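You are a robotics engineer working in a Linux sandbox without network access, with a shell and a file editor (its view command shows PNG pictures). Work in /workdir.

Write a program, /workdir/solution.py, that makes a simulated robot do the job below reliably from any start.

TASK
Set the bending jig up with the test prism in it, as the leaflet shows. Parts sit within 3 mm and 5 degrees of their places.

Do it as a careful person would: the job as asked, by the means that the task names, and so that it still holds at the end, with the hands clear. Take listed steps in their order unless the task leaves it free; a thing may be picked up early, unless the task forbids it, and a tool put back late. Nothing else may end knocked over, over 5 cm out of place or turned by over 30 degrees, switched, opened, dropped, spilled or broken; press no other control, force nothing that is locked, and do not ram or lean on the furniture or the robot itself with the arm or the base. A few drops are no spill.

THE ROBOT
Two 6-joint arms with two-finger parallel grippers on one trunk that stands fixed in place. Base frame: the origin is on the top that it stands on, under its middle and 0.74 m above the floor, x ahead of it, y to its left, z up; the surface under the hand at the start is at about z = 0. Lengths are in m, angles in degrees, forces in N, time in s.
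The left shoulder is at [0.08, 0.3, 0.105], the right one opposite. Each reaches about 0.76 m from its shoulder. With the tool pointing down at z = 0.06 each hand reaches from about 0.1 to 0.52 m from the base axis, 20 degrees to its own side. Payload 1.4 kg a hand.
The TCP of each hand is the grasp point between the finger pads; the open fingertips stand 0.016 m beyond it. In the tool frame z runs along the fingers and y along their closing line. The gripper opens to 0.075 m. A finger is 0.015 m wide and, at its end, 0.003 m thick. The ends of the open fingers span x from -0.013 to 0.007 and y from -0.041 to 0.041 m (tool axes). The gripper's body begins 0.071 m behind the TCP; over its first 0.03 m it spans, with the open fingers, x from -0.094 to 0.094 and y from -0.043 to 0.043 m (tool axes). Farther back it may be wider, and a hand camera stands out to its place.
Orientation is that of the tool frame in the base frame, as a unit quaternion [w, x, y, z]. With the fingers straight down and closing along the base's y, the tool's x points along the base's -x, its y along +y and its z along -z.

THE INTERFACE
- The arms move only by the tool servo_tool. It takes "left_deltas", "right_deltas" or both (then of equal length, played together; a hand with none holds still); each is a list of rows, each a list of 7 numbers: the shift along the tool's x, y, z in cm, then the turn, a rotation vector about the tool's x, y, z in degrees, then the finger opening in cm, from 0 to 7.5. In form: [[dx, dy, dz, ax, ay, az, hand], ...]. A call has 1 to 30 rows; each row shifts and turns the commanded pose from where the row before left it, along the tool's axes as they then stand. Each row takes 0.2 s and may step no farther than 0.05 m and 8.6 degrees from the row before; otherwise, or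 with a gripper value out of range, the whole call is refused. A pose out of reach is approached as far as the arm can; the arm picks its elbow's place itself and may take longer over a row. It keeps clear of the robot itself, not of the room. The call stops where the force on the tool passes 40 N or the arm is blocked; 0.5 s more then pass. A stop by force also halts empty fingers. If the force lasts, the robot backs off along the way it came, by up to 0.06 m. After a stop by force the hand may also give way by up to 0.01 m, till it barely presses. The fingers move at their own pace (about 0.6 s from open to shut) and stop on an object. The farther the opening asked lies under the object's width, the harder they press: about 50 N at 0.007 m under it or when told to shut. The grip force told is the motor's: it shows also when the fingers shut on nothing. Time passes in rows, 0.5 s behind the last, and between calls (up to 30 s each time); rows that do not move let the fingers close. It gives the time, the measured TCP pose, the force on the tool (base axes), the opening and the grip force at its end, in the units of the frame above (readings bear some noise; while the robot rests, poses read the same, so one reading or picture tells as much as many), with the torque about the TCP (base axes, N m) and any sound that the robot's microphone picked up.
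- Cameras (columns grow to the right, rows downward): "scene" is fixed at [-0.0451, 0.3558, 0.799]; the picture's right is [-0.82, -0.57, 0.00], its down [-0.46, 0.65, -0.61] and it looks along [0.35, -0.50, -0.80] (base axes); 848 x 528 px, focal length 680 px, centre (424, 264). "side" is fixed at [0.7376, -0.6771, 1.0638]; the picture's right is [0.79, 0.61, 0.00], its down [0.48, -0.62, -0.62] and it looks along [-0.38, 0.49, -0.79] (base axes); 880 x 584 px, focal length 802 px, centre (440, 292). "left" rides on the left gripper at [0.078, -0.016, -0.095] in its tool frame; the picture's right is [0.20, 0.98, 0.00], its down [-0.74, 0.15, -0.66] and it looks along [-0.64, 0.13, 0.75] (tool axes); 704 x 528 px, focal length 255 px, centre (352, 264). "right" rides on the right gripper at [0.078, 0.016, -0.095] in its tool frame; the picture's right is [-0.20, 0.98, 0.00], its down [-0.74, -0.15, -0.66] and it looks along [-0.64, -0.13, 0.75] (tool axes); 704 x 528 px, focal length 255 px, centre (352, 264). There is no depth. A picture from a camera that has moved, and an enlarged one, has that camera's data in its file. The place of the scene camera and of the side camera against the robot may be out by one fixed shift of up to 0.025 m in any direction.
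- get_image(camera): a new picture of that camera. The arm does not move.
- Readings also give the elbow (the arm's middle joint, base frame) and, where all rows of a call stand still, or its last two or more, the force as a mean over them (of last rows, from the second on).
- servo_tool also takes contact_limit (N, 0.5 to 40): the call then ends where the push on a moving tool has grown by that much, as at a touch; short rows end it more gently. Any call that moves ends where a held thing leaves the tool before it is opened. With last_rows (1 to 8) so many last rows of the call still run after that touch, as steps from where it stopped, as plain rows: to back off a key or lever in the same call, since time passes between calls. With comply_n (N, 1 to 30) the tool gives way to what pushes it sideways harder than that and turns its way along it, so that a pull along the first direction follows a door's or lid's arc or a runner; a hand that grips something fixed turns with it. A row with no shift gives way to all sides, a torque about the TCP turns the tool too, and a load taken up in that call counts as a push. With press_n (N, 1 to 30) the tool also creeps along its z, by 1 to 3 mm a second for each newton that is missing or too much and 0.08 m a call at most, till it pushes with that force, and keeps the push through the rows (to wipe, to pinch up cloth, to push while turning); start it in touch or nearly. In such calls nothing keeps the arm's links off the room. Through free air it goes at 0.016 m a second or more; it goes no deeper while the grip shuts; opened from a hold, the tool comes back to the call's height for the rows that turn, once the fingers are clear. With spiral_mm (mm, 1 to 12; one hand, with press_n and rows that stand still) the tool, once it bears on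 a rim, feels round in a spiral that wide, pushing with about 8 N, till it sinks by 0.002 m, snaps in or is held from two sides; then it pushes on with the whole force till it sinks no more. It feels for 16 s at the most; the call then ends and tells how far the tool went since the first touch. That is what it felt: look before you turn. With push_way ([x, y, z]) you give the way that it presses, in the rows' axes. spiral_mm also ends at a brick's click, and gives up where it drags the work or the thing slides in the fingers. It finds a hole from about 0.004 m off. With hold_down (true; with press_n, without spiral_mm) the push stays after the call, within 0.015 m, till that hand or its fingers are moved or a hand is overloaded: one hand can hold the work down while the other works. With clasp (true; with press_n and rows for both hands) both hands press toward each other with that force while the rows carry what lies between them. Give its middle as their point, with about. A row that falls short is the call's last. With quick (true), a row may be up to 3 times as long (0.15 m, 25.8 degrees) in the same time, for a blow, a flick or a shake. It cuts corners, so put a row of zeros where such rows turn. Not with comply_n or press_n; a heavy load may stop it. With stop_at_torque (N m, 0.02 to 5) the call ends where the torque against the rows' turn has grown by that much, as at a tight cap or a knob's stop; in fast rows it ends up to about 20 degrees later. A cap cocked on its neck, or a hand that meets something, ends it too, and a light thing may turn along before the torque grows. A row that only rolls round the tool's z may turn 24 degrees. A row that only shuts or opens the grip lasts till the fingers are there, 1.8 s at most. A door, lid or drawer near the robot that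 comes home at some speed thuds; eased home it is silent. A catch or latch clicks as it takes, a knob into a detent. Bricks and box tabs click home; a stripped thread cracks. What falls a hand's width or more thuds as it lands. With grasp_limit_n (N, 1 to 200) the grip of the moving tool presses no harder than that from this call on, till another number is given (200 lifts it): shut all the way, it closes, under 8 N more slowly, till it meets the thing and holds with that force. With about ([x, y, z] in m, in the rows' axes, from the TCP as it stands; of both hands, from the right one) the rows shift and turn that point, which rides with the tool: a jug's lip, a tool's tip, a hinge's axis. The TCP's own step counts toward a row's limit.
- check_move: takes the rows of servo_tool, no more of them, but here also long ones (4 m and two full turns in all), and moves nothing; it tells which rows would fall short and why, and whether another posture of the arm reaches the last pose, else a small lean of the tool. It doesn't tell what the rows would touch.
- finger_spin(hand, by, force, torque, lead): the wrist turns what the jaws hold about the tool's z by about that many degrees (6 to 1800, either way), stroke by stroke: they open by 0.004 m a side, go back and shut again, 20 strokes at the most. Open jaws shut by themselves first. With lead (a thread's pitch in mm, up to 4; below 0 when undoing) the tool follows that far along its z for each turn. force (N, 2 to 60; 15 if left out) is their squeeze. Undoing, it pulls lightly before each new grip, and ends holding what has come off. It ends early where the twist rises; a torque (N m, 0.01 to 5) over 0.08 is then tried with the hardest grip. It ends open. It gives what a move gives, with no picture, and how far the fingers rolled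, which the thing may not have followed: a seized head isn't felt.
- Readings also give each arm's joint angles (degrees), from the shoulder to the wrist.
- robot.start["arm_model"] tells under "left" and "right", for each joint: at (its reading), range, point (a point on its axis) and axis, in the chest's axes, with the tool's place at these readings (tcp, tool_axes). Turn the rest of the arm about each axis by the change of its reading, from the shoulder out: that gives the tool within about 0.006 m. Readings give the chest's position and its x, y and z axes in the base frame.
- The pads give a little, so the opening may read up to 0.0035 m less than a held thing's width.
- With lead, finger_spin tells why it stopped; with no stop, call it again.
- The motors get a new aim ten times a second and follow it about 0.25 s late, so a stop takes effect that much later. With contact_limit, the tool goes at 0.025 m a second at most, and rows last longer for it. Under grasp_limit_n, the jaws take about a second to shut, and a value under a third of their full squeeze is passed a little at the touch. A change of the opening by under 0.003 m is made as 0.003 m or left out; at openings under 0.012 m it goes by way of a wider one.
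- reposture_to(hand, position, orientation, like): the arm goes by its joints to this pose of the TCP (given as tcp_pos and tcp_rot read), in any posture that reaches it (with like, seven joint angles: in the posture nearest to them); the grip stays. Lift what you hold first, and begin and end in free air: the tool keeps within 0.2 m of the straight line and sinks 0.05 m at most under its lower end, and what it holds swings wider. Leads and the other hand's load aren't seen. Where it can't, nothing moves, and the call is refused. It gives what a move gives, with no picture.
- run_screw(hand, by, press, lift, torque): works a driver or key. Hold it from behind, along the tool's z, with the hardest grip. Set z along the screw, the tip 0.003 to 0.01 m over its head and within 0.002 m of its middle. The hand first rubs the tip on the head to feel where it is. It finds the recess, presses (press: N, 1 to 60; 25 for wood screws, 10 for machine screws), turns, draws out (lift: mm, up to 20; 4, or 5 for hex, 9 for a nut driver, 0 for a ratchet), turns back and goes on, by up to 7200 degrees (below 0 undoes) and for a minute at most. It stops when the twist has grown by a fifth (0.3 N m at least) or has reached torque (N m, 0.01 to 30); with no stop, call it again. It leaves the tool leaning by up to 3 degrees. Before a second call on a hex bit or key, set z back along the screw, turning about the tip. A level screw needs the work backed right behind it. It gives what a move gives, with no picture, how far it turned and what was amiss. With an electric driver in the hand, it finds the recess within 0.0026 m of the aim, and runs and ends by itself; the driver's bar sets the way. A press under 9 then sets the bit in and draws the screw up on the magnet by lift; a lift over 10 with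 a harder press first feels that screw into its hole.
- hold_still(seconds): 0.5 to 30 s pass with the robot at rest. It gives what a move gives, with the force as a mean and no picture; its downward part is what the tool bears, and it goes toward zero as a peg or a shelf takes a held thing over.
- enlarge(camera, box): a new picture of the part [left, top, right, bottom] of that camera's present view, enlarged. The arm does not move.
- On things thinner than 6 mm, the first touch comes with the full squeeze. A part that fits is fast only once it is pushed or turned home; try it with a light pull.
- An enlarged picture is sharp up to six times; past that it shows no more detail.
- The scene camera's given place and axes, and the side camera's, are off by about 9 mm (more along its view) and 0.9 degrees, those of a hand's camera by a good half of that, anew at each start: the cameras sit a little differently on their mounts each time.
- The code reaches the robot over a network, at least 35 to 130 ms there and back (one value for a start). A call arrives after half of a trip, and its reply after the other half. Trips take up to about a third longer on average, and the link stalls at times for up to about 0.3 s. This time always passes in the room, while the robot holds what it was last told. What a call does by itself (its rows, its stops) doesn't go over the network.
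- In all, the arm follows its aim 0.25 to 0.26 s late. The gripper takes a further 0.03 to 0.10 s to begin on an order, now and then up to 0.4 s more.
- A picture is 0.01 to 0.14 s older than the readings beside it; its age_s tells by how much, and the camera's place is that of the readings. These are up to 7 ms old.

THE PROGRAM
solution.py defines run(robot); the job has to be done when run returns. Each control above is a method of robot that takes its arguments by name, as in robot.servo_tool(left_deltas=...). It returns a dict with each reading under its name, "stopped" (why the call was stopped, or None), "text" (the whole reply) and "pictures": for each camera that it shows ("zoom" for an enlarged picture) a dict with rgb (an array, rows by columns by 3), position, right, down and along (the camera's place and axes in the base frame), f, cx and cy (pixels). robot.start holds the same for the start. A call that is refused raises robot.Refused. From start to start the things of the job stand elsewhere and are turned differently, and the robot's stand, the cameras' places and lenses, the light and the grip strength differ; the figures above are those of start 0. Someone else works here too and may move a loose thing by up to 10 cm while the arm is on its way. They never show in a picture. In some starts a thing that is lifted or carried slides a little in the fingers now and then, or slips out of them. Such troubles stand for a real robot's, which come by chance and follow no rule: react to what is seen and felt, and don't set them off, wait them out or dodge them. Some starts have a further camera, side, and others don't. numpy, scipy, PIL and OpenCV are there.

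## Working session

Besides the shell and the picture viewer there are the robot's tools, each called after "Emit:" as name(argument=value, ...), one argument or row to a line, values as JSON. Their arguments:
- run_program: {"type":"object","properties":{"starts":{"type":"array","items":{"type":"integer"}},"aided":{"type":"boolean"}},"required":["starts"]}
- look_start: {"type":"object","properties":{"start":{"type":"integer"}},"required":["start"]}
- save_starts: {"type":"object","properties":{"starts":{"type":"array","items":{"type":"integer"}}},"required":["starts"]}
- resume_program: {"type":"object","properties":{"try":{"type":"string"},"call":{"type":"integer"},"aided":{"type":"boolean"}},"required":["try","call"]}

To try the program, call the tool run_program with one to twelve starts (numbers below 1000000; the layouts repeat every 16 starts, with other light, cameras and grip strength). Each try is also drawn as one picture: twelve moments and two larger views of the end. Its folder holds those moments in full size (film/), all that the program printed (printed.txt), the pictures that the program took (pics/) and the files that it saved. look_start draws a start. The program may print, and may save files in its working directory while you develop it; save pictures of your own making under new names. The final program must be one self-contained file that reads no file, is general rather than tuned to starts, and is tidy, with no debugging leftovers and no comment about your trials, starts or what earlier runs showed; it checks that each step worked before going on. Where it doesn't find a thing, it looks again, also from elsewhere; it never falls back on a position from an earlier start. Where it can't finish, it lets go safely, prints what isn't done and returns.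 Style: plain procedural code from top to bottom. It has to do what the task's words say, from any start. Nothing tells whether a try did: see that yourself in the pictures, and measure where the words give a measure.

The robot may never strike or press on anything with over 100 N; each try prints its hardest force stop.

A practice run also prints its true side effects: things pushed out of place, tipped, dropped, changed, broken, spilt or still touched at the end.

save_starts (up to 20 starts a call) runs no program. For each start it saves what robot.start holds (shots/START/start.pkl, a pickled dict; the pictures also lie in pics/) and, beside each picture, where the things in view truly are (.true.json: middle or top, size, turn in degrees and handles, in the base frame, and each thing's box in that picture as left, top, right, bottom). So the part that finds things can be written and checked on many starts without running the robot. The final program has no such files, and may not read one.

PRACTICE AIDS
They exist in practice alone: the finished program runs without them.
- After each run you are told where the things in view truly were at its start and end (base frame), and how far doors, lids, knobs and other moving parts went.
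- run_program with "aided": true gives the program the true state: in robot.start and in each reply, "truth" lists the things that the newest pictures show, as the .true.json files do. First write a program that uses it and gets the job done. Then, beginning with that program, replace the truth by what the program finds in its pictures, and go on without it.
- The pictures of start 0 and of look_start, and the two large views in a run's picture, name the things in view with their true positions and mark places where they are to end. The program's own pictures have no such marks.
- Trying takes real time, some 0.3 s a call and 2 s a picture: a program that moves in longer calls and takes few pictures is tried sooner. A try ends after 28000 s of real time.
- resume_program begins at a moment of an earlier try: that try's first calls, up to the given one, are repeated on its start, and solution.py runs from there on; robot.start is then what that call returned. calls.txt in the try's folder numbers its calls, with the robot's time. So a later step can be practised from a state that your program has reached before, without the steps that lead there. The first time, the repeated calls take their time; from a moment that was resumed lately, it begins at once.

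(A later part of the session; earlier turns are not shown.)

```bash
cd /workdir && cat src/7_plan.py src/8_job.py; cat dev/hooks.py
```

```text
# ---------------------------------------------------------------- planning

def spins(step):
    return [spun(2, angle) for angle in range(0, 360, step)]


def grasps(heights, depths, tilts):
    """Tool poses in a part's frame: the pads meet it at a height on its axis, so far beyond the TCP."""
    return [shifted(0, 0, height) @ spun(1, -tilt) @ frame(R=DOWN) @ shifted(1, 0, -depth)
            for height, depth, tilt in product(heights, depths, tilts)]


ROD_TURNS = [flip @ spin for flip in (np.eye(4), spun(0, 180)) for spin in spins(10)]
# For each kind of part: its width and the opening to take it (mm), its grasps, the turns that leave
# it as it is, and how far above its seat it comes free (mm).
PARTS = {
    "roller": {"width": 10, "opening": 24, "grasps": grasps((0, 5), (10.5, 12.5), range(70, 141, 10)),
               "turns": ROD_TURNS, "entry": 18},
    "column": {"width": 14, "opening": 40, "grasps": grasps((24, 36), (9, 12), range(0, 71, 10)),
               "turns": ROD_TURNS, "entry": 22},
    "prism": {"width": 40, "opening": 64, "grasps": grasps((-2,), (9,), range(-20, 41, 10)),
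              "turns": [spun(0, roll) @ spin for roll in range(0, 360, 90) for spin in spins(180)], "entry": 12},
    "crosshead": {"width": 31, "opening": 56, "grasps": grasps((21,), (9,), range(-20, 41, 5)),
                  "turns": spins(180), "entry": 53},
    "pad": {"width": 34, "opening": 58, "grasps": grasps((15,), (9,), range(0, 51, 10)),
            "turns": spins(10), "entry": 9}}
FAR = 30 * MM


def distance_to(model, points):
    points = points[((points > model["low"] - FAR) & (points < model["high"] + FAR)).all(1)]
    if not len(points):
        return FAR
    return np.maximum.reduceat(points @ model["planes"][:, :3].T + model["planes"][:, 3], model["first_planes"], 1).min()


def clearance(bodies, others):
    """The least gap between some (model, pose) pairs and others, up to FAR; below 0 where they overlap."""
    least = FAR
    for (a, A), (b, B) in product(bodies, others):
        if np.linalg.norm(moved(A, a["middle"]) - moved(B, b["middle"])) < a["radius"] + b["radius"] + FAR:
            T = inverse(B) @ A
            spare = 10 * MM if b is MODELS["leaflet"] else 0
            least = min(least, distance_to(b, moved(T, a["probes"])) - spare,
                        distance_to(a, moved(inverse(T), b["probes"])) - spare)
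    return least


def lowest(bodies):
    return min(moved(pose, model["corners"])[:, 2].min() for model, pose in bodies)


def height_to_clear(name, pose, tool):
    """How far the tool must rise for its fingertips to be well above a part."""
    top = moved(pose, model_of(name)["corners"])[:, 2].max()
    return max(top - moved(tool, 16 * MM * UP)[2] + 12 * MM, 25 * MM)


def strain(hand, tool, rise):
    """How awkward it is for the arm to hold the tool so, and so much higher; infinite if it can't."""
    if tool[2, 2] > -0.3:
        return np.inf
    joints = joints_to(hand, tool)
    room = joint_room(joints)
    if room > 2.5 * DEG:
        room = min(room, joint_room(joints_to(hand, raised(tool, rise))))
    if room < 2.5 * DEG:
        return np.inf
    return ((np.arccos(min(-tool[2, 2], 1)) / (40 * DEG)) ** 2 + max(0, 1.25 - room / (8 * DEG)) ** 2
            + 0.3 * (joints[5] / (100 * DEG)) ** 2 + max(0, 2 - joints[2] / (25 * DEG)) ** 2)


def best_turn(hand, name, pose, grasp, opening, entry, bound):
    """The cheapest of a part's like poses at which the hand can take or leave it, and the cost."""
    options = []
    for like in PARTS[kind(name)]["turns"]:
        tool = pose @ like @ grasp
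        if tool[2, 2] < -0.3:
            rise = max(height_to_clear(name, pose, tool), entry + 12 * MM)
            options.append((strain(hand, tool, rise), rise, pose @ like))
    best, others = (bound, None), obstacles([name]) + [(model_of(name), pose)]
    for cost, rise, like in sorted(options, key=lambda option: option[0]):
        if cost >= best[0]:
            break
        room = FAR
        for height in (0, rise / 3, rise):
            body = [(hand_model(opening), raised(like @ grasp, height))]
            room = min(room, lowest(body), clearance(body, others)) if room > 0.8 * MM else room
        cost += max(0, 1.6 - room / (2.5 * MM)) ** 2
        if room > 0.8 * MM and cost < best[0]:
            best = cost, like
    return best


def plan_carry(name, start, goal, entry, hands=HANDS):
    """The best hand and grasp to take a part from one pose to another, or None."""
    part = PARTS[kind(name)]
    best = {"cost": 12.0}
    for hand, grasp in product(hands, part["grasps"]):
        put_cost, put = best_turn(hand, name, goal, grasp, part["width"] + 12, entry, best["cost"])
        if put is not None:
            take_cost, take = best_turn(hand, name, start, grasp, part["opening"], 20 * MM, best["cost"] - put_cost)
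            if take is not None:
                best = {"cost": put_cost + take_cost, "hand": hand, "grasp": grasp, "take": take, "put": put}
    return best if "hand" in best else None


def tilted(hand, tool, degrees):
    """The tool with its fingers tilted away from the arm's foot."""
    outward = unit((tool[:3, 3] - ROOT[hand]) * [1, 1, 0])
    return frame(tool[:3, 3], turn(np.cross(outward, UP) * degrees * DEG) @ tool[:3, :3])


def lifted(hand, tool, height):
    """Joint angles for the tool so much higher, and tilted as far as the wrist needs; or None."""
    for tilt in range(0, 61, 3):
        joints = joints_to(hand, tilted(hand, raised(tool, height), tilt))
        if joint_room(joints) > 0.5 * DEG:
            return joints
    return None


def hand_bodies(hand, tool):
    return ([(hand_model(round(max(arms[hand]["width"], arms[hand]["opening"]))), tool)]
            + [(model_of(name), tool @ things[name]["local"]) for name in held_by(hand)])


def way_is_free(hand, a, b, others, spare, floor):
    for share in np.linspace(0, 1, int(np.abs(b - a).max() / (2.5 * DEG)) + 3):
        bodies = hand_bodies(hand, true_tool(hand, a + share * (b - a)))
        if lowest(bodies) < floor or clearance(bodies, others) < spare:
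            return False
    return True


def travel(hand, goal):
    """Takes the tool to a pose by the lowest free way: up, across and down."""
    others = obstacles(held_by(hand))
    floor = 50 * MM if held_by(hand) else 135 * MM
    ends = []
    for tool in (true_tool(hand), goal):
        spare = min(clearance(hand_bodies(hand, tool), others), 8 * MM) - 2 * MM
        tops = [(height, lifted(hand, tool, height * MM)) for height in (0, 15, 35, 60, 90, 120, 160, 200)]
        ends.append([(height, top) for height, top in tops if top is not None
                     and way_is_free(hand, top, top, others, 14 * MM, floor)
                     and way_is_free(hand, joints_to(hand, tool), top, others, spare, -1)])
    for (_, a), (_, b) in sorted(product(*ends), key=lambda pair: pair[0][0] + pair[1][0]):
        if way_is_free(hand, a, b, others, 14 * MM, floor):
            swing_through(hand, [arms[hand]["joints"], a, b, joints_to(hand, goal)])
            return
    raise Mishap(f"there is no free way for the {hand} arm")


def park_pose(hand):
    return true_tool(hand, np.array([55 if hand == "left" else -55, -25, 100, 75, 0, 0]) * DEG)


def park(hand):
    if gap(true_tool(hand), park_pose(hand))[0] > 30 * MM:
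        travel(hand, park_pose(hand))


def turn_to(hand):
    """Gets the other arm out of this one's way."""
    park(HANDS[hand == "left"])


def view_pose(hand, point, roll=0):
    """A free pose from which the hand's camera looks down on a point, and its cost."""
    best, others = (np.inf, None), obstacles()
    for tilt, spin in product(range(10, 56, 15), (0, 30, -30, 60, -60)):
        pan = np.arctan2(*(point - ROOT[hand])[1::-1])
        tool = tilted(hand, frame(point, about(2, pan + (roll + spin) * DEG) @ DOWN), tilt)
        tool = tool @ frame((0, 0, (0.175 - point[2]) / tool[2, 2]))
        cost = strain(hand, tool, 0) + abs(spin) / 30
        if cost < best[0] and clearance(hand_bodies(hand, tool), others) > 20 * MM:
            best = cost, tool
    return best


def view(point, hands=HANDS, roll=0):
    """A picture of a point's surroundings by the hand that gets there more easily, or None."""
    hand = min(hands, key=lambda hand: np.linalg.norm(point - ROOT[hand]))
    tool = view_pose(hand, point, roll)[1]
    if tool is None:
        return None
    turn_to(hand)
    travel(hand, tool)
    return shoot(hand)


# ---------------------------------------------------------------- finding the things

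FIRST_RESTS = {"leaflet": spun(2, -90), "base": np.eye(4), "board": np.eye(4), "crosshead": np.eye(4),
               "prism": shifted(0, 0, 20), "pad": np.eye(4)}
ON_BOARD = {"roller 1": shifted(20, 0, 21) @ spun(0, 90), "roller 2": shifted(75, 0, 21) @ spun(0, 90),
            "column 1": shifted(-60, 35, 63), "column 2": shifted(-60, -35, 63)}
CROSSHEAD_HEIGHT = 76
SEATS = {"roller": [shifted(x, 0, 35) @ spun(0, 90) for x in (50, -50)], "prism": [shifted(0, 0, 60)],
         "column": [shifted(0, y, 73) for y in (58, -58)],
         "crosshead": [shifted(0, 0, CROSSHEAD_HEIGHT) @ spun(2, 90)], "pad": [shifted(0, 0, CROSSHEAD_HEIGHT + 30.5)]}
VIEW_POINTS = [np.array([x, y, 0]) for x, y in product((0.24, 0.46), (-0.38, -0.13, 0.13, 0.38))]


def fixed_pictures():
    return [shoot(camera) for camera in FIXED_CAMERAS if camera in rig["robot"].start["pictures"]]


def find_in(name, pictures, rests, merit):
    """Searches the whole table for a thing, and takes the best candidate that has the merit asked."""
    centre, reach = (np.array([0.68, 0, 0]), (0.2, 0.35)) if name == "leaflet" else (TABLE_MIDDLE, TABLE_REACH)
    found = []
    for picture in pictures:
        found += candidates(name, picture, rests, centre, reach)
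        if any(entry["merit"] > 0.68 for entry in found):
            break
    return any(entry["merit"] > merit and adopt(name, entry) for entry in sorted(found, key=lambda e: -e["merit"]))


def find_by_hand(name, rests, near):
    """Takes a hand's camera over the table, outward from a point, till it sees the thing."""
    for point in [near] + sorted(VIEW_POINTS, key=lambda point: np.linalg.norm(point - near)):
        picture = view(point)
        if picture and find_in(name, [picture], rests, 0.55):
            return
    raise Mishap(f"the {name} can't be found")


def start_up(robot):
    """Lifts the hands off the table's things, parks them, and gives the fixed cameras' pictures."""
    rig["robot"] = robot
    spreads = np.concatenate(list(DOUBTS.values()))
    belief.update(mean=0 * spreads, doubt=np.diag(spreads ** 2))
    things.clear()
    arms.update({hand: {"opening": WIDE_OPEN, "mount": MOUNTS[hand]} for hand in HANDS})
    take_readings(robot.start)
    pictures = [as_picture(shot, camera) for camera, shot in robot.start["pictures"].items() if camera in FIXED_CAMERAS]
    for hand in HANDS:
        forget_command(hand)
        swing_through(hand, [arms[hand]["joints"]] + [lifted(hand, true_tool(hand), rise * MM) for rise in (25, 70)])
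        park(hand)
        calibrate_camera(hand)
    return fixed_pictures() + pictures


def survey(pictures):
    for name, rest in FIRST_RESTS.items():
        if find_in(name, pictures, turned_rests(name, rest), 0.42) and name == "base":
            for picture in pictures:
                sight(name, picture)
    for name, near in (("board", (0.35, -0.3, 0)), ("base", (0.33, 0, 0))):
        if name not in things:
            find_by_hand(name, turned_rests(name, FIRST_RESTS[name]), np.array(near))
    things.update({name: {"on": "board", "local": local} for name, local in ON_BOARD.items()})
    for hand in HANDS:
        for roll in (-35, 35):
            picture = view(pose_of("base")[:3, 3], [hand], roll)
            if not (picture and sight_or_seek("base", picture)):
                raise Mishap("the base can't be made out")


# ---------------------------------------------------------------- taking and setting down

def look_at(hand, name):
    """Measures a part that lies before the hand."""
    on = things[name]["on"]
    corners = moved(pose_of(name), model_of(name)["corners"])
    picture = shoot(hand, np.vstack([corners, box_around(corners.mean(0), 40 * MM if on == "table" else 55 * MM)]))
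    if on == "table":
        return sight(name, picture) or sight_or_seek(name, shoot(hand))
    if not sight(on, picture):
        picture = shoot(hand)
        if not sight_or_seek(on, picture):
            return False
    return measure(name, picture, (1.5, 1.5, 0.6), (2.5, 2.5, 2.5))


def check_hold(hand, name):
    if abs(arms[hand]["width"] - PARTS[kind(name)]["width"] + 1) > 4:
        raise Mishap(f"the {name} is not in the fingers")


def take(name, plan):
    """Grips a part and lifts it clear. False if it lay elsewhere than planned and is still there."""
    hand, part, planned = plan["hand"], PARTS[kind(name)], plan["take"] @ plan["grasp"]
    grasp = inverse(pose_of(name)) @ planned
    rise = height_to_clear(name, pose_of(name), planned)
    turn_to(hand)
    arms[hand]["opening"] = part["opening"]
    travel(hand, raised(planned, rise))
    for height in (rise, 0, 0):
        if not look_at(hand, name):
            raise Mishap(f"the {name} is not where it was")
        distance, angle = gap(pose_of(name) @ grasp, planned)
        if distance > 15 * MM or angle > 8 * DEG:
            glide(hand, raised(true_tool(hand), rise - height))
            return False
        planned = pose_of(name) @ grasp
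        if height:
            settle(hand, raised(planned, height), 1.5 * MM)
        elif gap(true_tool(hand), planned)[0] < 1.2 * MM:
            break
        settle(hand, planned)
    set_fingers(hand, 0)
    check_hold(hand, name)
    things[name] = {"on": hand, "local": inverse(plan["grasp"])}
    glide(hand, raised(true_tool(hand), 32 * MM), 8 * MM)
    check_hold(hand, name)
    return True


def look_at_seat(hand, name, seat):
    """Measures the base and the held part in one picture; gives the part's pose on the base."""
    corners = moved(pose_of(name), model_of(name)["corners"])
    picture = shoot(hand, np.vstack([corners, box_around(moved(pose_of("base"), seat[:3, 3] * [1, 1, 0] + 0.04 * UP), 45 * MM)]))
    if not sight("base", picture):
        picture = shoot(hand)
        if not sight_or_seek("base", picture):
            raise Mishap("the base is not where it was")
    if not measure(name, picture, (3, 0.4, 3), (0.6, 5, 0.6), 30):
        raise Mishap(f"the {name} can't be made out in the fingers")
    return inverse(pose_of("base")) @ pose_of(name)


def set_in(name, plan, seat):
    """Brings a held part over its seat, lines it up by sight, and lowers it till it sits."""
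    hand, part = plan["hand"], PARTS[kind(name)]
    entry = part["entry"] * MM

    def tool_at(height):
        return raised(pose_of("base") @ seat @ inverse(things[name]["local"]), height)

    travel(hand, tool_at(entry + 14 * MM))
    check_hold(hand, name)
    for attempt in range(4):
        for look in range(6):
            now = look_at_seat(hand, name, seat)
            miss = moved(now, model_of(name)["corners"]) - moved(seat, model_of(name)["corners"])
            if look and np.linalg.norm(miss[:, :2], axis=1).max() < 0.9 * MM:
                break
            settle(hand, tool_at(entry + 5 * MM), 0.35 * MM)
        glide(hand, tool_at(-2 * MM), 4 * MM)
        if look_at_seat(hand, name, seat)[2, 3] - seat[2, 3] < 3 * MM:
            break
        glide(hand, raised(true_tool(hand), entry), 6 * MM)
    things[name] = {"on": "base", "local": seat}
    set_fingers(hand, part["width"] + 12)
    glide(hand, raised(true_tool(hand), height_to_clear(name, pose_of(name), true_tool(hand))), 10 * MM)


def fit_part(name, done):
    base = pose_of("base")
    free = [seat for seat in SEATS[kind(name)] if all(gap(seat, other)[0] > 5 * MM for other in done.values())]
    seat = max(free, key=lambda seat: np.linalg.norm((base @ seat)[:3, 3] - ROOT["right"]))
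    for attempt in range(4):
        plan = plan_carry(name, pose_of(name), pose_of("base") @ seat, PARTS[kind(name)]["entry"] * MM)
        if not plan:
            raise Mishap(f"no hand can fit the {name}")
        like_seat = inverse(pose_of("base")) @ plan["put"]
        if take(name, plan):
            set_in(name, plan, like_seat)
            look_at(plan["hand"], name)
            done[name] = seat
            return


def run(robot):
    done = {}
    try:
        survey(start_up(robot))
        for name in ORDER:
            fit_part(name, done)
        for hand in HANDS:
            park(hand)
    except Mishap as mishap:
        print("Stopped:", mishap)


# ======== development hooks
import time as _time, pickle as _pickle, traceback as _tb
np.set_printoptions(precision=2, suppress=True, linewidth=200)
_D = {"n": 0, "calls": 0, "t": 0, "pics": [], "t0": _time.time()}
def _log(*a): print(f"[{_D['calls']} {_D['t']:.0f}s]", *a, flush=True)
def _wrap(name, after=None, before=None):
    f = globals()[name]
    def g(*a, **k):
        if before: before(*a, **k)
        r = f(*a, **k)
        if after: after(r, *a, **k)
        return r
    globals()[name] = g
class _Robot:
    def __init__(s, r): s.r = r; s.start = r.start
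    def __getattr__(s, n):
        def f(**k):
            _D["calls"] += 1
            r = getattr(s.r, n)(**k); _D["t"] = r.get("t", _D["t"]); _D["reply"] = r
            if r.get("truth"): _D["truth"] = r["truth"]
            if r.get("stopped"): _log("STOPPED", r["stopped"])
            for l in r["text"].splitlines():
                if "sound" in l.lower() or "heard" in l.lower() or "short" in l.lower(): _log("TEXT", l[:200])
            return r
        return f
def _pic(p, *a, **k):
    _D["n"] += 1; p["n"] = _D["n"]; p["marks"] = []; _D["pics"].append(p)
    p["state"] = dict(call=_D["calls"], things={n: dict(t) for n, t in things.items()}, belief={k: v.copy() for k, v in belief.items()}, arms={h: dict(a) for h, a in arms.items()}, truth=_D.get("truth"))
    for q in _D["pics"][:-6]:
        if q["camera"] in HANDS:
            for key in (0.8, 1.3, 2.2, "colours"): q.pop(key, None)
_wrap("shoot", _pic)
def _kind(model): return next((k for k, m in MODELS.items() if m is model), "fingers")
def _bf(r, picture, model, expected, doubt, screens, starts, *a):
    c = twist(expected, r["pose"], model["middle"])
    _log(f"  fit #{picture.get('n')} {picture['camera']} f{picture['f']:.0f} {_kind(model)} s={r['score']:.2f} sh={r['share']:.2f} chi={c @ np.linalg.solve(doubt, c):.0f}", (c[:3] / MM).round(1), (c[3:] / DEG).round(1))
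    if "marks" in picture: picture["marks"].append((_kind(model), r["score"], pixels(picture, moved(r["pose"], visible_edges(picture, model, r["pose"], screens)[0]))))
_wrap("best_fit", _bf)
_wrap("candidates", lambda r, name, picture, *a: _log(f"  cand #{picture.get('n')} {picture['camera']} {name}", [(round(float(e["merit"]), 2), (e["pose"][:3, 3] / MM).round().astype(int).tolist()) for e in r[:3]]))
_wrap("plan_carry", lambda r, name, *a: _log("PLAN", name, r and (r["hand"], round(r["cost"], 2), (joints_to(r["hand"], r["take"] @ r["grasp"]) / DEG).round(), (joints_to(r["hand"], r["put"] @ r["grasp"]) / DEG).round(), (inverse(r["grasp"])[:3, 3] / MM).round())))
def _gl(r, hand, goal, *a):
    T = true_tool(hand); rep = _D["reply"]
    _log(f"  {'glide' if a else 'gl'} {hand[0]} z={goal[2,3]/MM:.0f} err", ((T[:3, 3] - goal[:3, 3]) / MM).round(1), f"{gap(T, goal)[1]/DEG:.1f}", "F", np.round(rep[hand + "_contact_force"]), f"w={arms[hand]['width']:.1f}")
_wrap("glide", _gl)
_wrap("travel", lambda r, hand, goal: _log(f"  travel {hand[0]}", (goal[:3, 3] / MM).round(), ((true_tool(hand)[:3, 3] - goal[:3, 3]) / MM).round(1)))
_wrap("set_fingers", lambda r, hand, o: _log("  fingers", hand, o, arms[hand]["width"], _D["reply"][hand + "_finger_force"]))
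def _seat(r, hand, name, seat):
    D = r @ inverse(seat); _log("  SEAT", name, ((r[:3, 3] - seat[:3, 3]) / MM).round(1), (turn_vector(D[:3, :3]) / DEG).round(1))
_wrap("look_at_seat", _seat)
_Mishap_init = Mishap.__init__
Mishap.__init__ = lambda s, m: (_log("MISHAP", m), Exception.__init__(s, m))[1]
_run = run
def run(robot):
    try:
        _run(_Robot(robot))
    except Exception:
        print(_tb.format_exc())
    _log("END real", round(_time.time() - _D["t0"]), "cpu", round(_time.process_time()))
    out = []
    for p in _D["pics"]:
        q = {k: v for k, v in p.items() if k in ("f", "cx", "cy", "camera", "given", "joints", "n", "marks", "state")}
        q["rgb"] = cv2.imencode(".jpg", p["rgb"], [cv2.IMWRITE_JPEG_QUALITY, 97, cv2.IMWRITE_JPEG_SAMPLING_FACTOR, cv2.IMWRITE_JPEG_SAMPLING_FACTOR_444])[1]; out.append(q)
    _pickle.dump((out, None), open("data.pkl", "wb"))
```

```bash
cd /workdir && ls runs start0/pics dev; cat dev/show.py; cat dev/util.py; cat /tmp/p.py; cat dev/fric.py; head -c 5000 runs/007_start13/printed.txt; cat shots/3/pics/000_scene.true.json | head -c 3000
```

```text
dev:
armcal.pkl
armcal.py
base.json
cal.py
calf.py
calmodels.py
fric.py
hooks.py
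k0.py
reg.pkl
show.py
src_old
tour.py
util.py
v0.py

runs:
002_start0
003_start0
004_start13
004_start7
005_start4
006_start1
006_start2
006_start7
007_start13
008_start13
008_start7

start0/pics:
000_left.json
000_left.png
000_right.json
000_right.png
000_scene.json
000_scene.png
000_side.json
000_side.png
import sys
exec(open('/workdir/dev/util.py').read())
P,_=load(sys.argv[1]); ims=[]
sc=float(os.environ.get('S',0.6))
for n in sys.argv[2:]:
    p=[p for p in P if p['n']==int(n)][0]; im=p['rgb'].copy(); last={}
    for k,s,pts in p['marks']: last[k]=(s,pts)
    for (k,(s,pts)),col in zip(last.items(),[(255,0,0),(0,255,0),(255,255,0),(0,255,255)]*3):
        if not os.environ.get('RAW'):
            for a in pts: cv2.circle(im,(int((a[0]-.5)*16),int((a[1]-.5)*16)),14,col,-1,cv2.LINE_AA,4)
    cv2.putText(im,f"{n} "+' '.join(f'{k} {s:.2f}' for k,(s,_) in last.items()),(5,25),0,.8,(255,0,255),2); ims.append(im)
mont(ims,'/tmp/a.png',min(len(ims),3 if sc<.8 else 2),sc)
import pickle,cv2,numpy as np,glob,os
for _f in sorted(glob.glob('/workdir/src/*.py')): exec(compile(open(_f).read(),_f,'exec'))
np.set_printoptions(precision=2,suppress=True,linewidth=170)
def load(run):
    d=glob.glob(f'/workdir/runs/{run}*')[0]
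    P,L=pickle.load(open(d+'/data.pkl','rb'))
    for p in P: p['rgb']=cv2.imdecode(p['rgb'],1)
    return P,L
def mont(ims,out='/tmp/a.png',cols=2,scale=1.0):
    ims=[cv2.resize(i,None,fx=scale,fy=scale,interpolation=cv2.INTER_AREA if scale<1 else cv2.INTER_CUBIC) for i in ims]
    W=max(i.shape[1] for i in ims);H=max(i.shape[0] for i in ims)
    m=np.zeros((H*((len(ims)+cols-1)//cols),W*cols,3),np.uint8)
    for k,i in enumerate(ims):
        if i.ndim==2: i=np.dstack([i]*3)
        m[(k//cols)*H:(k//cols)*H+i.shape[0],(k%cols)*W:(k%cols)*W+i.shape[1]]=i
    cv2.imwrite(out,m[...,::-1])
def draw(p,m,T,screens=(),im=None,col=(255,0,0)):
    im=p['rgb'].copy() if im is None else im
    for a in pixels(p,moved(T,visible_edges(p,m,T,screens)[0])): cv2.circle(im,(int((a[0]-.5)*16),int((a[1]-.5)*16)),10,col,-1,cv2.LINE_AA,4)
    return im
def rpose(r,h):
    q=r[h+'_tcp_rot']
    return frame(r[h+'_tcp_pos'],Rotation.from_quat([q[1],q[2],q[3],q[0]]).as_matrix())
def cpose(p):
    u,_,v=np.linalg.svd(np.stack([p['right'],p['down'],p['along']],1))
    return frame(p['position'],u@v)
def jread(r,h):
    a=np.array(r[h+'_joint angles'])[[0,1,3,4,5,6]]; a[4]-=90
    return a*DEG*([-1,1,1,1,-1,-1] if h=='left' else 1)
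import json
KIND={'bending jig base':'base','jig parts board':'board','test prism':'prism','crosshead':'crosshead','pressure pad':'pad','leaflet':'leaflet','support roller':'roller','guide column':'column'}
def true_pose(t):
    k=KIND[t['name']]; c=t['centre']
    if k=='roller': return frame(c)@spun(2,t['yaw'])@spun(0,90)
    return frame([c[0],c[1],c[2] if k in('prism','column') else t['foot_top_z'][0]])@spun(2,t['yaw']+(90 if k=='crosshead' else 0))
def truths(s):
    T={}
    for f in sorted(glob.glob(f'/workdir/shots/{s}/pics/*.true.json')):
        for t in json.load(open(f))['things']: T[KIND[t['name']]]=true_pose(t)
    return T
def shot(s): return pickle.load(open(f'/workdir/shots/{s}/start.pkl','rb'))
exec(open('dev/util.py').read())
import time,sys
class R: pass
for s in map(int,sys.argv[1:]):
    T=truths(s); spreads=np.concatenate(list(DOUBTS.values())); belief.update(mean=0*spreads,doubt=np.diag(spreads**2)); things.clear()
    for k in('base','board','prism','crosshead','pad','leaflet'):
        if k in T: put_on_table(k,T[k])
    things.update({n:{'on':'board','local':l} for n,l in ON_BOARD.items()})
    out=''; t=time.time(); done={}
    for name in ORDER:
        if name not in things: continue
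        base=pose_of('base')
        free=[seat for seat in SEATS[kind(name)] if all(gap(seat,o)[0]>5*MM for o in done.values())]
        seat=max(free,key=lambda seat:np.linalg.norm((base@seat)[:3,3]-ROOT['right']))
        r=plan_carry(name,pose_of(name),base@seat,PARTS[kind(name)]['entry']*MM)
        tl=lambda k:np.arccos(-(r[k]@r['grasp'])[2,2])/DEG
        out+=f" {name[:2]} "+(f"{r['hand'][0]} {r['cost']:.1f} {tl('take'):.0f}/{tl('put'):.0f} |" if r else 'NONE |')
        done[name]=seat; things[name]={'on':'base','local':seat}
    print(s,out,f'{time.time()-t:.0f}s',flush=True)
import pickle
def run(robot):
    rig["robot"] = robot
    spreads = np.concatenate(list(DOUBTS.values()))
    belief.update(mean=0 * spreads, doubt=np.diag(spreads ** 2))
    arms.update({hand: {"opening": WIDE_OPEN, "mount": MOUNTS[hand]} for hand in HANDS})
    take_readings(robot.start)
    for hand in HANDS:
        forget_command(hand)
        swing_through(hand, [arms[hand]["joints"]] + [lifted(hand, true_tool(hand), rise * MM) for rise in (25, 70)])
    Q={'left':np.array([-30,25,75,58,5,20])*DEG,'right':np.array([50,0,95,62,-5,30])*DEG}
    LOG=[]; rng=np.random.default_rng(0)
    def raw(paths,tag):
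        k={}
        for h in HANDS:
            rows=[]
            for c in paths[h]:
                st=inverse(tool_pose(h,arms[h]['command']))@tool_pose(h,c); arms[h]['command']=c
                rows.append([*(st[:3,3]*100),*(turn_vector(st[:3,:3])/DEG),7.5])
            k[h+'_deltas']=np.array(rows).tolist()
        r=robot.servo_tool(**k); take_readings(r)
        if r['stopped']: print(r['stopped'])
        LOG.append((tag,r['t'],{h:(arms[h]['command'].copy(),arms[h]['motors'].copy()) for h in HANDS}))
    def ease(a,b,n): s=np.linspace(0,1,n+1)[1:]; return [a+(b-a)*x for x in s*s*(3-2*s)]
    C=lambda h:arms[h]['command']
    raw({h:ease(C(h),Q[h],30) for h in HANDS},'go')
    for k in range(8):
        T={h:Q[h]+rng.uniform(-2,2,6)*DEG for h in HANDS}
        raw({h:ease(C(h),T[h],5) for h in HANDS},'plain')
        raw({h:[T[h]]*3 for h in HANDS},'wait')
        raw({h:[T[h]+a*DEG*np.array([.5,1,1,.8,.8,.7]) for a in np.repeat(np.linspace(1.0,0,10)*(-1)**np.arange(10),2)] for h in HANDS},'dither')
    for k in range(8):
        T={h:Q[h]+rng.uniform(-1,1,6)*DEG for h in HANDS}
        off=np.array([1,1.8,1.8,-1.6,1.5,1.3])*DEG
        raw({h:ease(C(h),T[h]-off,3)+[T[h]-off]+ease(T[h]-off,T[h],5) for h in HANDS},'uni')
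    for k in range(8):
        T={h:Q[h]+rng.uniform(-1,1,6)*DEG for h in HANDS}
        raw({h:ease(C(h),T[h]-off,3)+[T[h]-off]+ease(T[h]-off,T[h],16) for h in HANDS},'unislow')
    for s in(1,-1):
        for k in range(14):
            raw({h:[C(h)-s*np.sign(off)*0.15*DEG] for h in HANDS},'ramp')
    pickle.dump(LOG,open('fric.pkl','wb'))
[2 6s]   travel l [181. 473. 236.] [-1.6 -2.6  1.6]
[3 6s]   fit #1 left f581 fingers s=0.82 sh=0.92 chi=1 [ 4.3 -0.8 -0.6] [-0.1 -0.1 -0.1]
[5 12s]   travel r [ 181. -473.  236.] [-0.4  0.7  0.6]
[6 12s]   fit #2 right f584 fingers s=0.93 sh=0.87 chi=4 [-2.2  2.6 -8.5] [ 0.2 -0.3  0.1]
[8 12s]   cand #3 scene leaflet [(0.77, [676, 117, 0]), (0.33, [480, -90, 0]), (0.32, [720, 135, 0])]
[8 12s]   fit #3 scene f725 leaflet s=0.78 sh=0.86 chi=0 [3.5 3.8 1.7] [ 0.2  0.3 -0.8]
[8 12s]   cand #3 scene base [(0.75, [243, 25, 0]), (0.29, [229, 30, 0]), (0.26, [229, 35, 0])]
[8 12s]   fit #3 scene f725 base s=0.75 sh=1.00 chi=9 [-17.2 -11.5 -26.5] [-0.1 -0.2 -0.9]
[8 12s]   fit #3 scene f725 base s=0.75 sh=1.00 chi=1 [-0.4 -0.3 -0.7] [-0.1 -0.2  0. ]
[8 12s]   fit #4 side f605 base s=0.37 sh=1.00 chi=0 [-4.6  2.  -4.6] [-0.1  0.  -0.4]
[8 12s]   cand #4 side base [(0.8, [210, 29, 0])]
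[8 12s]   fit #4 side f605 base s=0.80 sh=1.00 chi=1 [-16.    2.2  -7.4] [-0.1  0.5 -0.5]
[8 12s]   fit #None scene f725 base s=0.75 sh=1.00 chi=0 [-0.1 -0.1 -0.2] [-0.1 -0.1  0. ]
[8 12s]   fit #None side f605 base s=0.81 sh=1.00 chi=0 [ 0. -0. -0.] [-0.   0.1 -0. ]
[8 12s]   cand #3 scene board [(0.74, [278, -245, 0]), (0.54, [278, -250, 0]), (0.36, [263, -300, 0])]
[8 12s]   fit #3 scene f725 board s=0.73 sh=1.00 chi=0 [2.3 0.8 0.4] [ 0.1 -0.   3.1]
[8 12s]   cand #3 scene crosshead [(0.77, [392, 44, 0]), (0.51, [400, 44, 0]), (0.31, [368, 60, 0])]
[8 12s]   fit #3 scene f725 crosshead s=0.77 sh=1.00 chi=0 [ 0.6  0.3 -0.6] [ 0.  -0.  -1.4]
[8 12s]   cand #3 scene prism [(0.92, [431, 276, 20]), (0.71, [467, 280, 20]), (0.24, [427, 296, 20])]
[8 12s]   fit #3 scene f725 prism s=0.91 sh=1.00 chi=0 [-0.3  1.7 -0.2] [-0.  -0.   1.2]
[8 12s]   cand #3 scene pad [(0.79, [470, 92, 0]), (0.79, [467, 83, 0]), (0.29, [102, -382, 0])]
[8 12s]   fit #3 scene f725 pad s=0.79 sh=1.00 chi=0 [-1.9 -2.4  0.1] [-0. -0.  0.]
[10 38s]   travel l [205.  56. 175.] [ 0.4  0.4 -0.5]
[11 38s]   fit #5 left f255 base s=0.79 sh=0.97 chi=2 [-5.6 -1.3  2.9] [-0.7 -0.2 -2.7]
[11 38s]   cand #5 left base [(0.78, [217, 29, 0])]
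[11 38s]   fit #5 left f255 base s=0.79 sh=0.97 chi=2 [-5.6 -1.3  2.9] [-0.7 -0.2 -2.7]
[12 43s]   travel l [178. 103. 175.] [0.  0.2 1.9]
[13 43s]   fit #6 left f255 base s=0.77 sh=0.96 chi=2 [-0.6  0.1  0.5] [ 0.3 -0.1  0.3]
[14 48s]   travel l [184. 472. 233.] [ 1.3  0.2 -1.8]
[15 54s]   travel r [183. -41. 175.] [-1.8  0.8 -0.9]
[16 54s]   fit #7 right f255 base s=0.17 sh=0.98 chi=1 [ 0.3  5.  -3.3] [-0.   0.5 -1.9]
[16 54s]   cand #7 right base [(0.48, [216, 69, 0]), (0.28, [221, 88, 0])]
[16 54s]   fit #7 right f255 base s=0.75 sh=0.98 chi=5 [-16.8  26.3  18.7] [ 4.8 -0.  -0.1]
[17 59s]   travel r [201.   7. 175.] [ 1.7 -0.1  1.1]
[18 59s]   fit #8 right f255 base s=0.75 sh=1.00 chi=1 [0.1 2.  0.3] [0.4 0.4 0. ]
[18 59s] PLAN roller 1 ('right', np.float64(0.02), array([  7.,  -4., 129.,  51.,  -1.,  23.]), array([ 61.,  33.,  78.,  64.,  -1., -10.]), array([-1.,  0., 12.]))
[20 69s]   travel r [ 263. -261.   58.] [0.7 0.6 1.4]
[21 69s]   fit #9 right f373 board s=0.71 sh=0.78 chi=4 [ 5.2 -5.8 -1.8] [-0.2 -1.1  0.3]
[21 69s]   cand #9 right board [(0.69, [260, -247, 0])]
[21 69s]   fit #9 right f373 board s=0.71 sh=0.78 chi=4 [ 5.2 -5.8 -1.8] [-0.2 -1.1  0.3]
[21 69s]   fit #9 right f373 roller s=0.69 sh=1.00 chi=0 [ 0.  -0.   0.2] [ 0.5  0.  -0. ]
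[22 70s]   gl r z=58 err [-0.9  0.3 -0.8] 0.6 F [2. 1. 1.] w=23.8
[23 72s]   gl r z=33 err [ 0.2 -0.2  0.4] 0.5 F [0. 0. 1.] w=23.8
[24 73s]   gl r z=33 err [-0.7 -0.4 -1.4] 0.5 F [-3.  0. -1.] w=23.8
[25 74s]   gl r z=33 err [-0.  -0.6  0. ] 0.2 F [ 1.  0. -1.] w=23.8
[26 76s]   gl r z=33 err [-0.2  0.  -0. ] 0.2 F [-3. -1. -1.] w=23.8
[27 76s]   fit #10 right f331 board s=0.84 sh=0.77 chi=1 [ 0.  -0.6  0.3] [-0.  -0.1  0.1]
[27 76s]   fit #10 right f331 roller s=0.76 sh=1.00 chi=0 [-0.   0.1 -0. ] [-0.1 -0.   0. ]
[28 78s]   fingers right 0 8.5 59.9
[29 80s]   glide r z=65 err [ 0.4  0.3 -1.7] 0.3 F [ 1.  0. -4.] w=8.5
[30 87s]   travel r [258.  18.  80.] [-1.6 -1.2  2. ]
[31 87s]   fit #11 right f448 base s=0.80 sh=0.61 chi=2 [ 0.2 -0.8 -0.5] [ 0.2 -0.  -0.1]
[31 87s]   fit #11 right f448 roller s=0.74 sh=0.64 chi=0 [-0.5  0.  -0.4] [-0.1  0.3  0. ]
[31 87s]   SEAT roller 1 [-1.3 -1.4 34.9] [-0.5  0.3  0.1]
[32 89s]   gl r z=70 err [ 0.5  0.2 -0.3] 0.3 F [3. 4. 2.] w=8.5
[33 90s]   gl r z=70 err [-1.  -2.1 -3.7] 0.5 F [-1. -1. -3.] w=8.5
[34 91s]   gl r z=70 err [1.2 1.7 1.5] 0.4 F [-0. -2. -3.] w=8.5
[35 92s]   gl r z=70 err [ 0.1 -2.3  0.2] 0.4 F [-0.  1. -2.] w=8.5
[36 94s]   gl r z=70 err [1.2 2.7 3. ] 0.8 F [-3. -6. -1.] w=8.5
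[37 94s]   fit #12 right f421 base s=0.80 sh=0.58 chi=1 [-0.5 -0.6  0. ] [0.1 0.  0. ]
[37 94s]   fit #12 right f421 roller s=0.78 sh=0.64 chi=0 [-0.  0.  0.] [-0.  -0.1  0. ]
[37 94s]   SEAT roller 1 [ 0.7  3.6 26. ] [ 0.8 -0.  -0.1]
[38 95s]   gl r z=70 err [-0.5  0.8 -1.4] 0.1 F [2. 1. 1.] w=8.5
[39 96s]   gl r z=70 err [-0.1 -0.8 -0.8] 0.3 F [ 1.  3. -2.] w{"time_s": 0.0, "things": [{"name": "bending jig base", "centre": [0.323, -0.036, 0.026], "size": [0.2, 0.16, 0.052], "yaw": -68.0, "tilt": 0, "foot_top_z": [0.0, 0.052], "box": [309, 243, 426, 340]}, {"name": "support roller", "centre": [0.426, -0.378, 0.021], "size": [0.01, 0.064, 0.01], "yaw": -102.0, "tilt": 0, "foot_top_z": [0.016, 0.026], "box": [223, 210, 250, 221]}, {"name": "guide column", "centre": [0.408, -0.292, 0.063], "size": [0.014, 0.014, 0.11], "yaw": -102.0, "tilt": 0, "foot_top_z": [0.008, 0.118], "box": [251, 190, 267, 230]}, {"name": "support roller", "centre": [0.415, -0.432, 0.021], "size": [0.01, 0.064, 0.01], "yaw": -102.0, "tilt": 0, "foot_top_z": [0.016, 0.026], "box": [208, 197, 242, 209]}, {"name": "guide column", "centre": [0.477, -0.307, 0.063], "size": [0.014, 0.014, 0.11], "yaw": -102.0, "tilt": 0, "foot_top_z": [0.008, 0.118], "box": [209, 194, 228, 241]}, {"name": "test prism", "centre": [0.284, 0.299, 0.02], "size": [0.16, 0.04, 0.04], "yaw": 31.0, "tilt": 0, "foot_top_z": [0.0, 0.04], "box": [540, 338, 590, 453]}, {"name": "crosshead", "centre": [0.472, 0.345, 0.019], "size": [0.032, 0.145, 0.039], "yaw": 119.0, "tilt": 0, "foot_top_z": [0.0, 0.039], "box": [467, 441, 519, 528]}, {"name": "pressure pad", "centre": [0.582, 0.196, 0.011], "size": [0.034, 0.034, 0.022], "yaw": 105.0, "tilt": 0, "foot_top_z": [0.0, 0.022], "box": [319, 454, 349, 485]}, {"name": "jig parts board", "centre":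 [0.43, -0.358, 0.016], "size": [0.21, 0.12, 0.032], "yaw": -102.0, "tilt": 0, "foot_top_z": [0.0, 0.032], "box": [192, 195, 286, 270]}, {"name": "leaflet", "centre": [0.649, -0.137, 0.133], "size": [0.42, 0.193, 0.265], "yaw": -95.0, "tilt": 0, "foot_top_z": [0.0, 0.265], "box": [35, 140, 292, 489]}]}
```

View /workdir/start0/pics/000_scene.png

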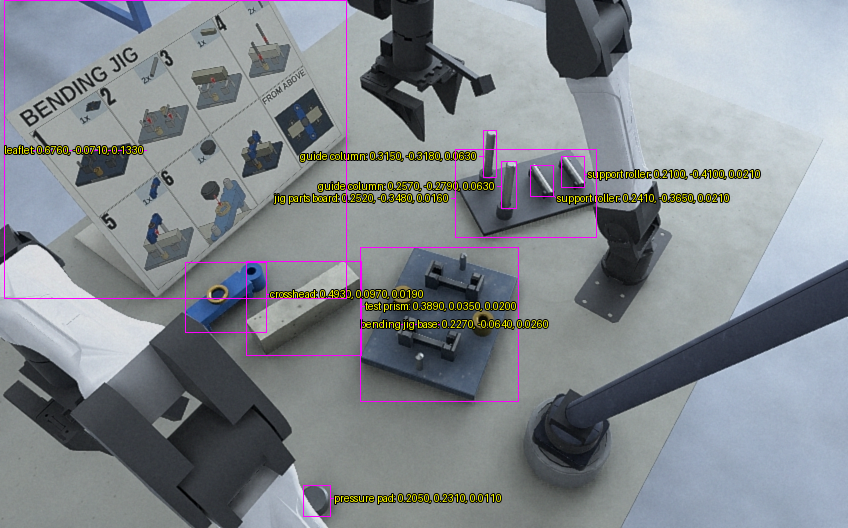

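View /workdir/runs/007_start13/film.png

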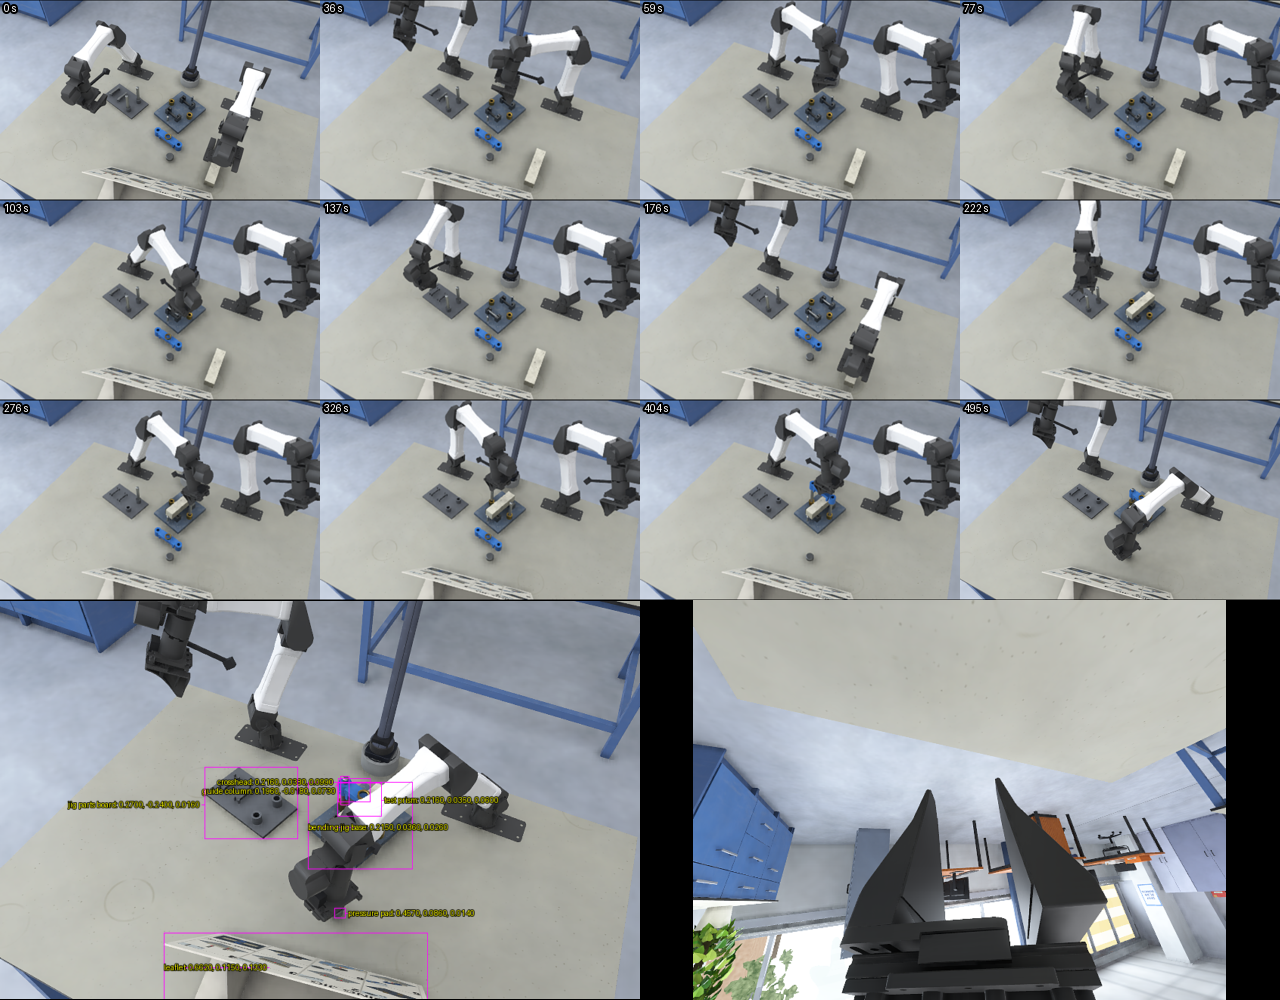

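```bash
cd /workdir && grep -E "SEAT|PLAN|glide|fingers|STOP|MISH|TEXT" runs/007_start13/printed.txt | cut -c1-150; cat runs/008_start13/printed.txt | tail -5; ls runs/007_start13
```

```text
[3 6s]   fit #1 left f581 fingers s=0.82 sh=0.92 chi=1 [ 4.3 -0.8 -0.6] [-0.1 -0.1 -0.1]
[6 12s]   fit #2 right f584 fingers s=0.93 sh=0.87 chi=4 [-2.2  2.6 -8.5] [ 0.2 -0.3  0.1]
[18 59s] PLAN roller 1 ('right', np.float64(0.02), array([  7.,  -4., 129.,  51.,  -1.,  23.]), array([ 61.,  33.,  78.,  64.,  -1., -10.]), array([-1
[28 78s]   fingers right 0 8.5 59.9
[29 80s]   glide r z=65 err [ 0.4  0.3 -1.7] 0.3 F [ 1.  0. -4.] w=8.5
[31 87s]   SEAT roller 1 [-1.3 -1.4 34.9] [-0.5  0.3  0.1]
[37 94s]   SEAT roller 1 [ 0.7  3.6 26. ] [ 0.8 -0.  -0.1]
[43 100s]   SEAT roller 1 [-0.   1.7 23.2] [ 0.4 -0.2  0.3]
[49 107s]   SEAT roller 1 [-0.4  0.6 24.5] [-0.   0.   0.1]
[50 110s]   glide r z=45 err [-0.9 -0.2  2.1] 0.1 F [ 1. -0.  2.] w=8.5
[51 110s]   SEAT roller 1 [-0.7 -0.5  0.5] [ 0.3 -0.   0.1]
[52 112s]   fingers right 22 21.499999999999996 0.0
[53 114s]   glide r z=71 err [-0.2 -0.3 -5.5] 0.3 F [-0.  0. -3.] w=21.5
[54 114s] PLAN roller 2 ('right', np.float64(0.0), array([ -6.,  -9., 133.,  51.,  -0.,   9.]), array([75., 31., 81., 63., -1.,  4.]), array([-1.,  0.
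[66 134s]   fingers right 0 8.5 60.2
[67 137s]   glide r z=65 err [-0.4 -0.1 -2.2] 0.3 F [ 1. -0. -2.] w=8.5
[70 145s]   SEAT roller 2 [-2.7 -0.5 33.9] [-0.3  0.2 -0.3]
[76 152s]   SEAT roller 2 [ 0.1 -0.2 24.2] [-0.3 -0.1  0.2]
[77 155s]   glide r z=45 err [0.5 0.5 2.9] 0.3 F [1. 1. 1.] w=8.5
[78 155s]   SEAT roller 2 [0.5 0.5 1. ] [0.3 0.1 0. ]
[79 157s]   fingers right 22 21.499999999999996 0.2
[80 159s]   glide r z=72 err [ 0.1  0.9 -5.1] 0.2 F [-0.  0. -3.] w=21.5
[81 159s] PLAN prism ('left', np.float64(0.03), array([-2., 33., 84., 62.,  0., -1.]), array([-55.,  16.,  99.,  65.,   1., -33.]), array([-1.,  0.,  
[95 187s]   fingers left 0 39.800000000000004 59.9
[96 190s]   glide l z=59 err [  0.8  -0.1 -13.4] 0.6 F [-3.  0. -8.] w=39.8
[98 195s]   SEAT prism [-0.8  1.8 25.1] [0.5 0.3 0.2]
[104 201s]   SEAT prism [ 0.2  0.7 16.4] [ 0.1 -0.   0.1]
[105 204s]   glide l z=65 err [ 1.2 -0.8  4.1] 0.8 F [-0. -0. -3.] w=39.8
[106 204s]   SEAT prism [1.5 0.2 2.1] [-0.3 -0.6 -0. ]
[107 206s]   fingers left 52 51.7 0.0
[108 208s]   glide l z=108 err [-1.5 -1.1  4.6] 0.6 F [-1.  0. -3.] w=51.7
[109 208s] PLAN column 1 ('right', np.float64(0.5), array([ 24., -11., 120.,  46.,  -1.,  -1.]), array([68., 23., 80., 52., -2., -3.]), array([ 7.,  0
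[132 245s]   fingers right 0 12.9 60.0
[133 248s]   glide r z=125 err [-1.2 -0.6 -3.4] 0.8 F [ 0. -0. -4.] w=12.9
[135 253s]   SEAT column 1 [-4.3 -2.4 31.9] [-1.8  0.3 -0. ]
[141 260s]   SEAT column 1 [ 0.7  0.3 27.6] [-0.2  0.  -0.2]
[147 267s]   SEAT column 1 [ 1.3 -0.3 26. ] [-0.1  0.  -0.2]
[153 273s]   SEAT column 1 [-0.   0.9 28.4] [ 0.2 -0.   0.1]
[159 280s]   SEAT column 1 [ 0.2  1.  28.8] [ 0.3 -0.  -0. ]
[165 286s]   SEAT column 1 [-1.  -0.7 26.9] [-0.3  0.3  0.2]
[171 296s]   glide r z=103 err [0.5 0.4 1.2] 0.3 F [3. 5. 0.] w=12.7
[173 296s]   SEAT column 1 [ 0.1  2.1 -0.4] [ 1.6 -0.3 -0.1]
[174 298s]   fingers right 26 25.8 0.0
[175 300s]   glide r z=155 err [-0.1  0.9  4.4] 1.3 F [-3. -5. -3.] w=25.8
[176 300s] PLAN column 2 ('right', np.float64(0.13), array([ 36., -12., 121.,  57.,  -1.,   1.]), array([ 67.,   7., 100.,  59.,  -2.,  -4.]), array([
[186 316s]   fingers right 0 12.9 60.2
[187 318s]   glide r z=127 err [ 0.1 -1.  -3.2] 0.3 F [-1.  1. -5.] w=12.9
[189 322s]   SEAT column 2 [-3.4 -1.  38.2] [-0.7  0.3  0.2]
[195 329s]   SEAT column 2 [-0.7  0.  28.1] [0.4 0.  0.1]
[196 332s]   glide r z=103 err [0.7 0.  3.1] 0.2 F [0. 0. 0.] w=12.9
[197 332s]   SEAT column 2 [ 0.4 -0.1  0.9] [-0.3  0.1 -0.1]
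[198 334s]   fingers right 26 26.0 0.0
[199 337s]   glide r z=156 err [ 2.   2.  -2.2] 0.9 F [-3. -6. -4.] w=26.0
[200 337s] PLAN crosshead ('right', np.float64(0.17), array([ 49.,  47.,  58.,  61.,  -5., -27.]), array([67., 20., 84., 62., -2., -3.]), array([ 3., 
[214 357s]   fingers right 0 31.6 59.9
[215 359s]   glide r z=61 err [-1.4 -1.7 -1.4] 0.3 F [-5. -6. -5.] w=31.6
[217 364s]   SEAT crosshead [-0.8  1.8 68.1] [-0.3  0.3  0.7]
[223 370s]   SEAT crosshead [-0.2  0.2 56.8] [-0.1 -0.2  0.2]
[224 376s]   glide r z=103 err [-0.3  0.6  5.2] 0.5 F [4. 6. 3.] w=31.6
[225 376s]   SEAT crosshead [-1.1  0.2  3.8] [ 0.4 -0.1 -0. ]
[226 381s]   glide r z=162 err [ 1.1  0.1 -5.2] 0.2 F [-2. -4. -7.] w=31.6
[227 381s]   SEAT crosshead [-0.1  0.9 51.4] [ 0.6 -0.1 -0.1]
[233 387s]   SEAT crosshead [-0.9  0.4 57.1] [ 0.   0.3 -0.1]
[238 393s]   SEAT crosshead [-0.  -0.2 58.2] [-0.1 -0.1  0.1]
[239 399s]   glide r z=103 err [0.4 0.  5.8] 0.5 F [3. 6. 3.] w=31.6
[240 399s]   SEAT crosshead [-0.1  0.   3.9] [ 0.5  0.2 -0.1]
[241 403s]   glide r z=162 err [ 1.4  0.8 -4.6] 0.4 F [-3. -6. -6.] w=31.6
[242 403s]   SEAT crosshead [ 1.   1.3 52.4] [ 0.8  0.3 -0.3]
[248 410s]   SEAT crosshead [-0.3  0.3 56.8] [-0.2  0.1 -0.2]
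[249 415s]   glide r z=103 err [-0.5  0.1  5.3] 0.1 F [3. 5. 3.] w=31.6
[250 415s]   SEAT crosshead [-0.1 -0.2  3.7] [ 0.1 -0.  -0.1]
[251 420s]   glide r z=162 err [ 1.4  1.  -3.8] 0.4 F [-3. -6. -7.] w=31.6
[252 420s]   SEAT crosshead [ 0.6  1.4 53. ] [ 0.5 -0.1 -0.1]
[258 426s]   SEAT crosshead [-1.1 -0.4 56.3] [-0.3  0.3 -0. ]
[264 433s]   SEAT crosshead [ 0.4  0.7 58.4] [ 0.3 -0.1 -0.1]
[270 439s]   SEAT crosshead [ 1.4  2.1 58.1] [ 0.4 -0.1 -0. ]
[276 446s]   SEAT crosshead [ 0.1  0.4 57.5] [ 0.1  0.2 -0.1]
[277 452s]   glide r z=103 err [-0.6  0.9  5.7] 0.2 F [3. 7. 2.] w=31.6
[278 452s]   SEAT crosshead [-1.1  0.3  3.7] [-0.1  0.2 -0. ]
[279 456s]   glide r z=162 err [ 0.7 -0.  -3.4] 0.6 F [-4. -5. -7.] w=31.6
[280 458s]   fingers right 43 42.8 0.0
[281 460s]   glide r z=183 err [0.4 0.6 7.1] 1.7 F [ -4. -10.  -8.] w=42.8
[282 460s] PLAN pad ('left', np.float64(0.17), array([-27.,  43.,  68.,  59.,  -1.,  -5.]), array([-61.,   7.,  94.,  70.,   7.,  40.]), array([ 2.,  
[299 492s]   fingers left 0 32.4 60.1
[300 495s] STOPPED stopped in row 9 (left hand): the held thing left the tool; the commanded pose is now the measured one
[300 495s] MISHAP the left arm was stopped: stopped in row 9 (left hand): the held thing left the tool; the commanded pose is now the measured one
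calls.txt
data.pkl
film
film.png
pics
printed.txt
solution.py
```

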